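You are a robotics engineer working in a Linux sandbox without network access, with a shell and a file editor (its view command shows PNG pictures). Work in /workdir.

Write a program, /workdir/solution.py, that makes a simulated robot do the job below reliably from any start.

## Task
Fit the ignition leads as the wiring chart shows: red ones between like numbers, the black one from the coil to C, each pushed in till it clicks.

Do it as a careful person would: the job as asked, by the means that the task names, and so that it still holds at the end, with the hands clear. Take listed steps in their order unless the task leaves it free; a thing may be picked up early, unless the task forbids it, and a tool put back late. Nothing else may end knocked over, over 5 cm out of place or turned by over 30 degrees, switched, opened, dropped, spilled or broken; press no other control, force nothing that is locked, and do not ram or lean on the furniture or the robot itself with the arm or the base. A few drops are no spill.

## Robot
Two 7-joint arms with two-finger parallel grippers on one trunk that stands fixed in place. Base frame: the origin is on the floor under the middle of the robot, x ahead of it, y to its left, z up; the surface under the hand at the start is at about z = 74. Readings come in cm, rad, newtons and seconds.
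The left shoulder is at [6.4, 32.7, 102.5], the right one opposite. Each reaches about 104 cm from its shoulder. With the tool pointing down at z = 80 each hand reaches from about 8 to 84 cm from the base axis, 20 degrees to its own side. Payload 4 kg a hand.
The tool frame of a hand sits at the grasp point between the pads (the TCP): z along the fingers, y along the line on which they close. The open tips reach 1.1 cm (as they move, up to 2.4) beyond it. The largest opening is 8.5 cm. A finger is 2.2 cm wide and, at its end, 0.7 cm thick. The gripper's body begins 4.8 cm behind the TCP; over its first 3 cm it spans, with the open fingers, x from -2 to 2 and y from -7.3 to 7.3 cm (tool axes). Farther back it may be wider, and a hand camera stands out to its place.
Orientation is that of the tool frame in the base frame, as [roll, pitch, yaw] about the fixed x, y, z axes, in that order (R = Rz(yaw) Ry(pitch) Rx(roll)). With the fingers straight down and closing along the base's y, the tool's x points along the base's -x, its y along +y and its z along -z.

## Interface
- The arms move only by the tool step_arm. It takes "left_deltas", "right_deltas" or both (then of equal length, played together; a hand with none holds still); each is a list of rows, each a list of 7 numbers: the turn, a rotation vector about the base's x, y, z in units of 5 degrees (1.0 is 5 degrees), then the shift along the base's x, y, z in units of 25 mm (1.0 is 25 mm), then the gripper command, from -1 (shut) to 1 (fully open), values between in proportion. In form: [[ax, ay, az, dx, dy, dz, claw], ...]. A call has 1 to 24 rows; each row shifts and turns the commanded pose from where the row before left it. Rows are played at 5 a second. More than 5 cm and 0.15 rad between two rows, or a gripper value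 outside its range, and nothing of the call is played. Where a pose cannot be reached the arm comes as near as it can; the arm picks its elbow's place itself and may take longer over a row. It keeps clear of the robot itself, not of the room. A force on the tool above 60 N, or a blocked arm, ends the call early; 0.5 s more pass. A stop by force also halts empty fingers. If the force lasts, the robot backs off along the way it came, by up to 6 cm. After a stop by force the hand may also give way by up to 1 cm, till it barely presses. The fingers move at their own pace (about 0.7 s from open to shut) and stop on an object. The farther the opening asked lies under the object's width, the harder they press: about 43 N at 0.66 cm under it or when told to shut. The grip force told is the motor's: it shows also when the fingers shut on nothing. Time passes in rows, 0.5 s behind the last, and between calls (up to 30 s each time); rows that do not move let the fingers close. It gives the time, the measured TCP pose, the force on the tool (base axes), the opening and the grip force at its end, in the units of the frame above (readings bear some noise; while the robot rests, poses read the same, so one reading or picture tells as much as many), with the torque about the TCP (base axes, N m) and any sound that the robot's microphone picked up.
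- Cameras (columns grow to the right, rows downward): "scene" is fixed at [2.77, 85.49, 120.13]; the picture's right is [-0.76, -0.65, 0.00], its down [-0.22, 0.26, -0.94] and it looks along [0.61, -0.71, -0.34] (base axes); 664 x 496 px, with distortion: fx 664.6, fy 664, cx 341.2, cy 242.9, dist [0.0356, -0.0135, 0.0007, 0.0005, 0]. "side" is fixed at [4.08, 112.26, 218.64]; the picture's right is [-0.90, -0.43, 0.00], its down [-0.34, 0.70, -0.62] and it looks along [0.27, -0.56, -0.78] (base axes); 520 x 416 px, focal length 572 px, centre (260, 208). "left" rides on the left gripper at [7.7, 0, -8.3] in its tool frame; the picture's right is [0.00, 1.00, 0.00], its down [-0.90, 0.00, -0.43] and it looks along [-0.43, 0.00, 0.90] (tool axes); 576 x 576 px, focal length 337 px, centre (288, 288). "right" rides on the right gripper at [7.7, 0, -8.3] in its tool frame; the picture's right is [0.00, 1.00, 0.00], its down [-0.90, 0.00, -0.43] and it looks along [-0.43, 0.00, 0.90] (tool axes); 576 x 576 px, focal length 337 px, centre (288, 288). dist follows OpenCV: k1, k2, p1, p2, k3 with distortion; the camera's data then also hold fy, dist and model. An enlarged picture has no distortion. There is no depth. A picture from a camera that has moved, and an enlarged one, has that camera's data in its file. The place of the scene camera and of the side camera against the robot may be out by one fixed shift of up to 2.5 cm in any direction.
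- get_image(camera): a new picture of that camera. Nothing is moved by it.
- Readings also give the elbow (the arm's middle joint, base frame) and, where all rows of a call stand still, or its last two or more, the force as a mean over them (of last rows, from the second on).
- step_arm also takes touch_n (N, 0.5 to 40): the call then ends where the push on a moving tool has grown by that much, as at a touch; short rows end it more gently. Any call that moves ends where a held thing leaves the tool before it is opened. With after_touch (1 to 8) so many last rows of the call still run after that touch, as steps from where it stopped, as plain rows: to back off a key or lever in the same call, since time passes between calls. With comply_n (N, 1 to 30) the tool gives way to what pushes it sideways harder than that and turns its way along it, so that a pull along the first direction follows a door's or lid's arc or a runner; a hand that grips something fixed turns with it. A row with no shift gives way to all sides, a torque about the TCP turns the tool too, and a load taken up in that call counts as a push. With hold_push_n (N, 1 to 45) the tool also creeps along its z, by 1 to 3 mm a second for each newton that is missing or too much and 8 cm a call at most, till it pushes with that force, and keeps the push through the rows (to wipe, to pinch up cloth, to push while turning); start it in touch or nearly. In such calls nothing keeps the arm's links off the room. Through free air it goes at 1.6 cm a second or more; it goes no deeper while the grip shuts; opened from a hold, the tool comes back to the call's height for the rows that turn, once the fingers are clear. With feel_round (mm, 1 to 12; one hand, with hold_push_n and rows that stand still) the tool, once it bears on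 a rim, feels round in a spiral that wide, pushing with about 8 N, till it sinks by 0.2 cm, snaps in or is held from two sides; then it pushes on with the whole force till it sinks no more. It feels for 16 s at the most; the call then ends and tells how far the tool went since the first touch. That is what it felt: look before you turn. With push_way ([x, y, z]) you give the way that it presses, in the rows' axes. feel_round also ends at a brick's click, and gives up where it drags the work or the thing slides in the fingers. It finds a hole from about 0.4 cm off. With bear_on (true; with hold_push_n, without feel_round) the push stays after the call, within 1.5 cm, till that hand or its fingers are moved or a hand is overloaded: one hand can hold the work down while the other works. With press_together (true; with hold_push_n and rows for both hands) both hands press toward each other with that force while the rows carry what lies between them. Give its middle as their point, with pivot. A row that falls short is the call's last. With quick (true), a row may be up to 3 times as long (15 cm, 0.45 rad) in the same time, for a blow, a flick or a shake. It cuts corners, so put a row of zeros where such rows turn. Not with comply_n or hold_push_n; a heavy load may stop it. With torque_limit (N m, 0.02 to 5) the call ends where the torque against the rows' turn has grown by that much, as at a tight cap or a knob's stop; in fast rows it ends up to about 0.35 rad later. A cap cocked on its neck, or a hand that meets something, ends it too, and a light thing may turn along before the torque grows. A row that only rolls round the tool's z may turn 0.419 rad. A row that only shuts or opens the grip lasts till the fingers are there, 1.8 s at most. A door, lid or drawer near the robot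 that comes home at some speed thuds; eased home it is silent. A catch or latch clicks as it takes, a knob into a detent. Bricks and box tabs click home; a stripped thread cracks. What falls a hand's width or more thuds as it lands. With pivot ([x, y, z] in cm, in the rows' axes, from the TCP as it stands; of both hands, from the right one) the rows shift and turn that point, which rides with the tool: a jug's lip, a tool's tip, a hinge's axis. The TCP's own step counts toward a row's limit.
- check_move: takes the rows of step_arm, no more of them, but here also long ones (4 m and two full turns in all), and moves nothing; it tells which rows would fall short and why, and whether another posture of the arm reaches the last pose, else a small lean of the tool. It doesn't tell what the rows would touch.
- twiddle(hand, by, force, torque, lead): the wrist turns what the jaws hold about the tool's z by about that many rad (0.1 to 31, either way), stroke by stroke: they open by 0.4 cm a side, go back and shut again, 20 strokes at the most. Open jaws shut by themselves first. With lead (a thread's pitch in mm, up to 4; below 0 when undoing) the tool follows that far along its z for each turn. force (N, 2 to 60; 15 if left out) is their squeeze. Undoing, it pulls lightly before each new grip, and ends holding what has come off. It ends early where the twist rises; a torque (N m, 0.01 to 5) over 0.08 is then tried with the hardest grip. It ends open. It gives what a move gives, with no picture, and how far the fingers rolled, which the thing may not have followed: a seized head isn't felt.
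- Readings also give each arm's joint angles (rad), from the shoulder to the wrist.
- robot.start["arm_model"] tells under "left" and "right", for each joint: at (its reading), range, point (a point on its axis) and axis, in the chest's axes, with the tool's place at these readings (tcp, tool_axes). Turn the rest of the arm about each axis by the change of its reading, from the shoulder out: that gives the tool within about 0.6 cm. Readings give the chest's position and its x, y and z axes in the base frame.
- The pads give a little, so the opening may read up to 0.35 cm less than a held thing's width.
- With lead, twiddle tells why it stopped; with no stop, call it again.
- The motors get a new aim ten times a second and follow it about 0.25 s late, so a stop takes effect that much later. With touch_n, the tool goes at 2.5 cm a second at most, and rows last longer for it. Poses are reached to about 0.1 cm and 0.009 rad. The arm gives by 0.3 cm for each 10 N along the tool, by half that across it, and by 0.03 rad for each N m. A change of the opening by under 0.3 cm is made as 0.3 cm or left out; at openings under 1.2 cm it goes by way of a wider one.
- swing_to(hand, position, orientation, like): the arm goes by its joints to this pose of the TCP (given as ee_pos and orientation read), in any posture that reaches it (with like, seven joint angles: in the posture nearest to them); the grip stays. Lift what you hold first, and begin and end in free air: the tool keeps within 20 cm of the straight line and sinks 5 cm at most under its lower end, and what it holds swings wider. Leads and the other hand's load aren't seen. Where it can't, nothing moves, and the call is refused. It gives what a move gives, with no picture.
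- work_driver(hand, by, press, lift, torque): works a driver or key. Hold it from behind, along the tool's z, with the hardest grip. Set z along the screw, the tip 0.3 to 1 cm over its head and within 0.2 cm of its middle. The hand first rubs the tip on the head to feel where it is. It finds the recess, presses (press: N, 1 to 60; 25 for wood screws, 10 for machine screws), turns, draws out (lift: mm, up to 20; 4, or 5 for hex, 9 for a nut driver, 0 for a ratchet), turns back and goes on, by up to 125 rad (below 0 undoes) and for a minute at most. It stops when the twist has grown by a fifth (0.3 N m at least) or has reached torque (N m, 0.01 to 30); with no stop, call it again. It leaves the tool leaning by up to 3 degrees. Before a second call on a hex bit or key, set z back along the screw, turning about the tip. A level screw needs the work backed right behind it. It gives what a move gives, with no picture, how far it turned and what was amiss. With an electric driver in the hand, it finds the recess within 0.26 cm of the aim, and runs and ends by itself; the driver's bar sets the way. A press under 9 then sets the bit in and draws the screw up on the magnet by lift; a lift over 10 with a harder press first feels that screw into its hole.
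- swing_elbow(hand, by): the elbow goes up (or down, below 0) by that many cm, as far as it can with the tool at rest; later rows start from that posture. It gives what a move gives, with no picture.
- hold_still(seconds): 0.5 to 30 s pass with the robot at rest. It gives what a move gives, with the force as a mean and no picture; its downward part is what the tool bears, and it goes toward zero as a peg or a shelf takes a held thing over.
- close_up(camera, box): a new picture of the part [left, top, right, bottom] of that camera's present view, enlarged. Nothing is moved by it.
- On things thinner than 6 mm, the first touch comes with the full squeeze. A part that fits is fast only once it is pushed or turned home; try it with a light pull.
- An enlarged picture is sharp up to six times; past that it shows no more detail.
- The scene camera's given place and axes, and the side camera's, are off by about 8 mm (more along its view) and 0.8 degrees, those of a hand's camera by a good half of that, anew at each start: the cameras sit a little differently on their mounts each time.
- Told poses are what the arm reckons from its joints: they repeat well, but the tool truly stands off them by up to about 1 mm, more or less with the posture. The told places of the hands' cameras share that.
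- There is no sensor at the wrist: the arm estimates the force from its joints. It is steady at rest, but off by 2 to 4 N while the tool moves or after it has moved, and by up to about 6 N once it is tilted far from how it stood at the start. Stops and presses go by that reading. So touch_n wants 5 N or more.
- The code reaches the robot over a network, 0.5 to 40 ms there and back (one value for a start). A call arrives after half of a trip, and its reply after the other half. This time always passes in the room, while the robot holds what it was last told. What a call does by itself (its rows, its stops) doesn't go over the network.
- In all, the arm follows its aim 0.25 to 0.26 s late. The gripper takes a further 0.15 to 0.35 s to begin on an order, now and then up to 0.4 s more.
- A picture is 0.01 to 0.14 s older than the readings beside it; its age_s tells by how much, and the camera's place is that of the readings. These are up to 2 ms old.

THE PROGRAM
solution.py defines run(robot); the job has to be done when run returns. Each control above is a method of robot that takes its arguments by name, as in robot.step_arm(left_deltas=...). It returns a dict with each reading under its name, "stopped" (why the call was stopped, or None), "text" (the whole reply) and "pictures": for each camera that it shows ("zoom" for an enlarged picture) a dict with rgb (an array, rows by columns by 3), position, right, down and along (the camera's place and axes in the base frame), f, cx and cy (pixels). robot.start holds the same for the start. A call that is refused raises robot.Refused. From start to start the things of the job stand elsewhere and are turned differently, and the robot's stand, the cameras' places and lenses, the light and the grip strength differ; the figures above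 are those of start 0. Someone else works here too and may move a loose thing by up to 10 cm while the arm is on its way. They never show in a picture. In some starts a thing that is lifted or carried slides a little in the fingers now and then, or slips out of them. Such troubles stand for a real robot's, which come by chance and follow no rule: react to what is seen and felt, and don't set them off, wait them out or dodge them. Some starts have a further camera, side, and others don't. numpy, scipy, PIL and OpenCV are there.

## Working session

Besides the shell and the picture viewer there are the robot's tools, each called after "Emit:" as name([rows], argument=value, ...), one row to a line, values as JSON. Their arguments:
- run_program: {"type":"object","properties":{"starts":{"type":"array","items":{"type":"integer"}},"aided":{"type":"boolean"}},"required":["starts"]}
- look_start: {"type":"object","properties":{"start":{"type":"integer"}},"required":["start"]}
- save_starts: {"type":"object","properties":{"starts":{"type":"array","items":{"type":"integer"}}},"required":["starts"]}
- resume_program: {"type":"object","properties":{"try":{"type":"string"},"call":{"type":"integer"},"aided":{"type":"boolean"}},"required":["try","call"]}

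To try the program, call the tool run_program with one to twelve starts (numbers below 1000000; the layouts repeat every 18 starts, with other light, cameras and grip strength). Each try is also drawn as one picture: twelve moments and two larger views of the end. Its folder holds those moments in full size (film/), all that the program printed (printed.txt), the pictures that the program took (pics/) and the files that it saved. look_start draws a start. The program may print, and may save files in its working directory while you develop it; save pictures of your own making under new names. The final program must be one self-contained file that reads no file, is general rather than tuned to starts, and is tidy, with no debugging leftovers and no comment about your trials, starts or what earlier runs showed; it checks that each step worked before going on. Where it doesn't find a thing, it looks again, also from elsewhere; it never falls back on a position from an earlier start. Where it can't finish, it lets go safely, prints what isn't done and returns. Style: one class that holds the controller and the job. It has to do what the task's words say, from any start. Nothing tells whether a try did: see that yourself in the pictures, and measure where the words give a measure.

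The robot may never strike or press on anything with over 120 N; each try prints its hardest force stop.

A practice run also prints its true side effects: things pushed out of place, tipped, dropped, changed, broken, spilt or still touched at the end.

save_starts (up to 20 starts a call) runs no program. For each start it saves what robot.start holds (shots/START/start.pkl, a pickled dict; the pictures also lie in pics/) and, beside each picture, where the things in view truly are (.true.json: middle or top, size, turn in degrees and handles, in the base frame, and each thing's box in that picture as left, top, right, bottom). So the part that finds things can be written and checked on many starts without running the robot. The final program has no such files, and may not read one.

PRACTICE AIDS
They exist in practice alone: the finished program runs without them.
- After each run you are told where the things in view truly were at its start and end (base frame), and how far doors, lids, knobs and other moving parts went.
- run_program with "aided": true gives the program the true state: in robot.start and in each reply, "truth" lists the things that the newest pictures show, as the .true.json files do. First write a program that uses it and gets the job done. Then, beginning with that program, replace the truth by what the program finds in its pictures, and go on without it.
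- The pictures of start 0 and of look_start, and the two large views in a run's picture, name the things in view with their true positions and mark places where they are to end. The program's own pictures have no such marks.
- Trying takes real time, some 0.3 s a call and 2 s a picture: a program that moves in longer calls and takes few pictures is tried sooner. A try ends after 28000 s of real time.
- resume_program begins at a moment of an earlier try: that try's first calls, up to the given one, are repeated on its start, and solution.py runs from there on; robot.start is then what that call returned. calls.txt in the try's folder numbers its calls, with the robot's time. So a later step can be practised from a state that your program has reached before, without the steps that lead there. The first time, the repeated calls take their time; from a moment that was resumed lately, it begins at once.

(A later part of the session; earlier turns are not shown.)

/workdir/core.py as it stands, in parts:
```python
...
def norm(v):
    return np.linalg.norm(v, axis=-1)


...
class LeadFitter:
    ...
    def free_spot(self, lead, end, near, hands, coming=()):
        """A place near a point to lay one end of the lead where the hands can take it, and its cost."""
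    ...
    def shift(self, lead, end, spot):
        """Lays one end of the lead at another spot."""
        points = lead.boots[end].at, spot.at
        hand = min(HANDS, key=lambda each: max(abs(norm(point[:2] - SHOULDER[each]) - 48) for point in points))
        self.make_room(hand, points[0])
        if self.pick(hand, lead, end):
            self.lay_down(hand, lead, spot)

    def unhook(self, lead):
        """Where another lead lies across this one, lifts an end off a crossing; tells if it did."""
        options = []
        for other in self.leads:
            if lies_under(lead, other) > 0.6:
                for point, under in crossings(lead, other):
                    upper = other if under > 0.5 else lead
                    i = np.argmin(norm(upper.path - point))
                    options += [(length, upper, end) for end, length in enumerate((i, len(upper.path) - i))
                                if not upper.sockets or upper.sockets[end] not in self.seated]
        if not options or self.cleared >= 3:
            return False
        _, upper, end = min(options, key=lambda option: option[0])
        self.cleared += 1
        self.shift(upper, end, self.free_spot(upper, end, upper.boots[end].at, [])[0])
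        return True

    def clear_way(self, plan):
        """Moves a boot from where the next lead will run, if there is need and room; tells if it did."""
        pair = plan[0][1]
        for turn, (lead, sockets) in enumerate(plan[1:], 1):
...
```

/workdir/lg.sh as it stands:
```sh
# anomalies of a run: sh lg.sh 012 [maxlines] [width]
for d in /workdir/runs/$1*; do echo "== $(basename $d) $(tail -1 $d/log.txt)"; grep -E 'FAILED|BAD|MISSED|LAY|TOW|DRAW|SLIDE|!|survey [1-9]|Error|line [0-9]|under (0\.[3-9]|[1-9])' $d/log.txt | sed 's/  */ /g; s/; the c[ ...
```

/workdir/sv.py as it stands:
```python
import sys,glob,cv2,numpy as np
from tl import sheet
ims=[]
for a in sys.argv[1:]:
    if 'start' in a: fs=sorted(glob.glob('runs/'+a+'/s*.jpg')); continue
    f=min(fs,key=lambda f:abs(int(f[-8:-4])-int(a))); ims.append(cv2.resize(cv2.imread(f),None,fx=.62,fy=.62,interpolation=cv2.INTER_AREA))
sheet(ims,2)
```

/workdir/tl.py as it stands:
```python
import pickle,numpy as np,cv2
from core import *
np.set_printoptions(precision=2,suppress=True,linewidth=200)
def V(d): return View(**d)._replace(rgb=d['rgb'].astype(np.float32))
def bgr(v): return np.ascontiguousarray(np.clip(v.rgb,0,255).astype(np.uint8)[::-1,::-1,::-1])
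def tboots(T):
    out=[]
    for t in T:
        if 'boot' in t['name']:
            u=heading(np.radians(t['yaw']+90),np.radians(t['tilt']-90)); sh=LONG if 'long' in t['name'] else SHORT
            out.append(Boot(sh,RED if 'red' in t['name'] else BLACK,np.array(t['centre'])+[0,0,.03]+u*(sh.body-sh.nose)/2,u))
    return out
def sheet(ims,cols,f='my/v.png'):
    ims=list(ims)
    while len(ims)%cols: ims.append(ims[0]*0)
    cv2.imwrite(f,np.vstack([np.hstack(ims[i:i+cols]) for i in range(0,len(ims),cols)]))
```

Emit:
run_program(starts=[104,100,117], aided=true)

```text
start 104: the program ran to its end; ended at 486 s after 479 calls; force stops 0; side effects: none; picture: runs/026_start104/film.png
truly, at the start (base frame, cm): coil lead middle [38.5, 33.0, 74.4]; short black lead boot middle [48.3, 37.4, 74.8], turned -97.0 degrees; short black lead boot middle [47.0, 26.3, 74.8], turned -97.0 degrees; plug lead middle [29.8, 7.4, 74.5]; short red lead boot middle [42.9, 6.8, 74.8], turned -116.0 degrees; long red lead boot middle [37.1, -2.8, 74.8], turned -115.0 degrees; plug lead middle [35.9, -6.1, 74.4]; short red lead boot middle [47.1, 0.3, 74.8], turned -85.0 degrees; long red lead boot middle [47.7, -10.9, 74.8], turned -85.0 degrees; plug lead middle [30.7, -24.3, 74.4]; short red lead boot middle [38.6, -14.1, 74.8], turned -62.0 degrees; long red lead boot middle [43.4, -24.3, 74.8], turned -62.0 degrees; plug lead middle [45.4, -36.2, 74.4]; short red lead boot middle [58.1, -38.2, 74.8], turned -124.0 degrees; long red lead boot middle [51.6, -47.3, 74.8], turned -124.0 degrees
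truly, at the end (base frame, cm): coil lead middle [44.4, 17.2, 78.1]; short black lead boot middle [53.6, 22.5, 79.0], turned -90.0 degrees; short black lead boot middle [53.6, 11.9, 79.0], turned -92.0 degrees; plug lead middle [44.4, -5.3, 77.8]; short red lead boot middle [53.6, 5.8, 78.9], turned -94.0 degrees; long red lead boot middle [53.2, -20.4, 79.0], turned -91.0 degrees; plug lead middle [42.8, -1.0, 76.8]; short red lead boot middle [53.6, 8.8, 79.0], turned -88.0 degrees; long red lead boot middle [53.2, -8.5, 79.0], turned -90.0 degrees; plug lead middle [42.1, -7.1, 78.1]; short red lead boot middle [53.6, -0.2, 79.0], turned -89.0 degrees; long red lead boot middle [53.2, -14.5, 79.0], turned -90.0 degrees; plug lead middle [44.5, -11.8, 78.7]; short red lead boot middle [53.6, 2.8, 79.0], turned -87.0 degrees; long red lead boot middle [53.2, -26.5, 79.0], turned -91.0 degrees; wiring chart middle [84.4, -5.9, 87.3], turned -94.0 degrees

start 100: the program ran to its end; ended at 536 s after 531 calls; force stops 0; side effects: none; picture: runs/026_start100/film.png
truly, at the start (base frame, cm): coil lead middle [43.1, 44.2, 74.4]; short black lead boot middle [53.9, 44.1, 74.8], turned -122.0 degrees; short black lead boot middle [47.9, 34.6, 74.8], turned -122.0 degrees; plug lead middle [35.4, 19.2, 74.4]; short red lead boot middle [47.8, 22.7, 74.8], turned -99.0 degrees; long red lead boot middle [45.6, 11.7, 74.8], turned -99.0 degrees; plug lead middle [33.5, -3.1, 74.5]; short red lead boot middle [42.8, 6.4, 74.8], turned -69.0 degrees; long red lead boot middle [46.0, -5.9, 75.0], turned -73.0 degrees; plug lead middle [34.2, -5.4, 74.7]; short red lead boot middle [45.6, -10.8, 74.8], turned -141.0 degrees; long red lead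 boot middle [37.3, -17.9, 74.9], turned -138.0 degrees; plug lead middle [30.1, -35.6, 74.4]; short red lead boot middle [39.6, -26.9, 74.8], turned -72.0 degrees; long red lead boot middle [42.6, -37.8, 74.8], turned -72.0 degrees
truly, at the end (base frame, cm): coil lead middle [44.4, 22.1, 78.0]; short black lead boot middle [53.6, 27.5, 79.0], turned -90.0 degrees; short black lead boot middle [53.6, 16.8, 79.0], turned -90.0 degrees; plug lead middle [42.4, 5.3, 77.5]; short red lead boot middle [53.6, 13.8, 79.0], turned -90.0 degrees; long red lead boot middle [53.2, -3.5, 79.0], turned -90.0 degrees; plug lead middle [44.7, -6.7, 77.5]; short red lead boot middle [53.6, 7.8, 79.0], turned -88.0 degrees; long red lead boot middle [53.2, -21.4, 79.0], turned -91.0 degrees; plug lead middle [42.2, -2.1, 77.3]; short red lead boot middle [53.6, 4.8, 79.0], turned -89.0 degrees; long red lead boot middle [53.1, -9.5, 79.0], turned -90.0 degrees; plug lead middle [43.7, -2.2, 78.3]; short red lead boot middle [53.6, 10.8, 79.0], turned -89.0 degrees; long red lead boot middle [53.2, -15.5, 79.0], turned -90.0 degrees; wiring chart middle [82.5, -8.0, 87.3], turned -90.0 degrees

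start 117: the program ran to its end; ended at 608 s after 591 calls; force stops 0; side effects: none; picture: runs/026_start117/film.png
truly, at the start (base frame, cm): coil lead middle [38.5, 24.9, 74.4]; short black lead boot middle [46.3, 32.3, 74.8], turned -78.0 degrees; short black lead boot middle [48.7, 21.4, 74.8], turned -77.0 degrees; plug lead middle [37.2, 11.0, 74.4]; short red lead boot middle [49.9, 12.8, 74.8], turned -107.0 degrees; long red lead boot middle [46.3, 2.2, 74.8], turned -107.0 degrees; plug lead middle [32.8, -11.0, 74.4]; short red lead boot middle [44.1, -4.7, 74.8], turned -85.0 degrees; long red lead boot middle [44.5, -15.9, 74.8], turned -85.0 degrees; plug lead middle [37.2, -26.7, 74.4]; short red lead boot middle [48.9, -22.5, 74.8], turned -97.0 degrees; long red lead boot middle [48.5, -33.6, 74.8], turned -97.0 degrees; plug lead middle [33.3, -31.7, 74.6]; short red lead boot middle [45.7, -29.7, 74.8], turned -104.0 degrees; long red lead boot middle [43.4, -38.5, 74.8], turned -97.0 degrees
truly, at the end (base frame, cm): coil lead middle [44.4, 12.1, 78.1]; short black lead boot middle [53.6, 17.5, 79.0], turned -90.0 degrees; short black lead boot middle [53.6, 6.8, 79.0], turned -90.0 degrees; plug lead middle [42.1, -12.3, 78.1]; short red lead boot middle [53.6, -5.2, 79.0], turned -89.0 degrees; long red lead boot middle [53.2, -19.5, 79.0], turned -90.0 degrees; plug lead middle [42.5, -4.6, 76.6]; short red lead boot middle [53.6, 3.8, 79.0], turned -89.0 degrees; long red lead boot middle [53.1, -13.5, 79.0], turned -90.0 degrees; plug lead middle [44.5, -16.8, 77.7]; short red lead boot middle [53.6, -2.2, 79.0], turned -89.0 degrees; long red lead boot middle [53.2, -31.4, 79.0], turned -91.0 degrees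; plug lead middle [43.6, -12.2, 77.8]; short red lead boot middle [53.5, 0.8, 79.0], turned -88.0 degrees; long red lead boot middle [53.1, -25.4, 79.0], turned -91.0 degrees; wiring chart middle [84.7, -3.3, 87.3], turned -87.0 degrees
```

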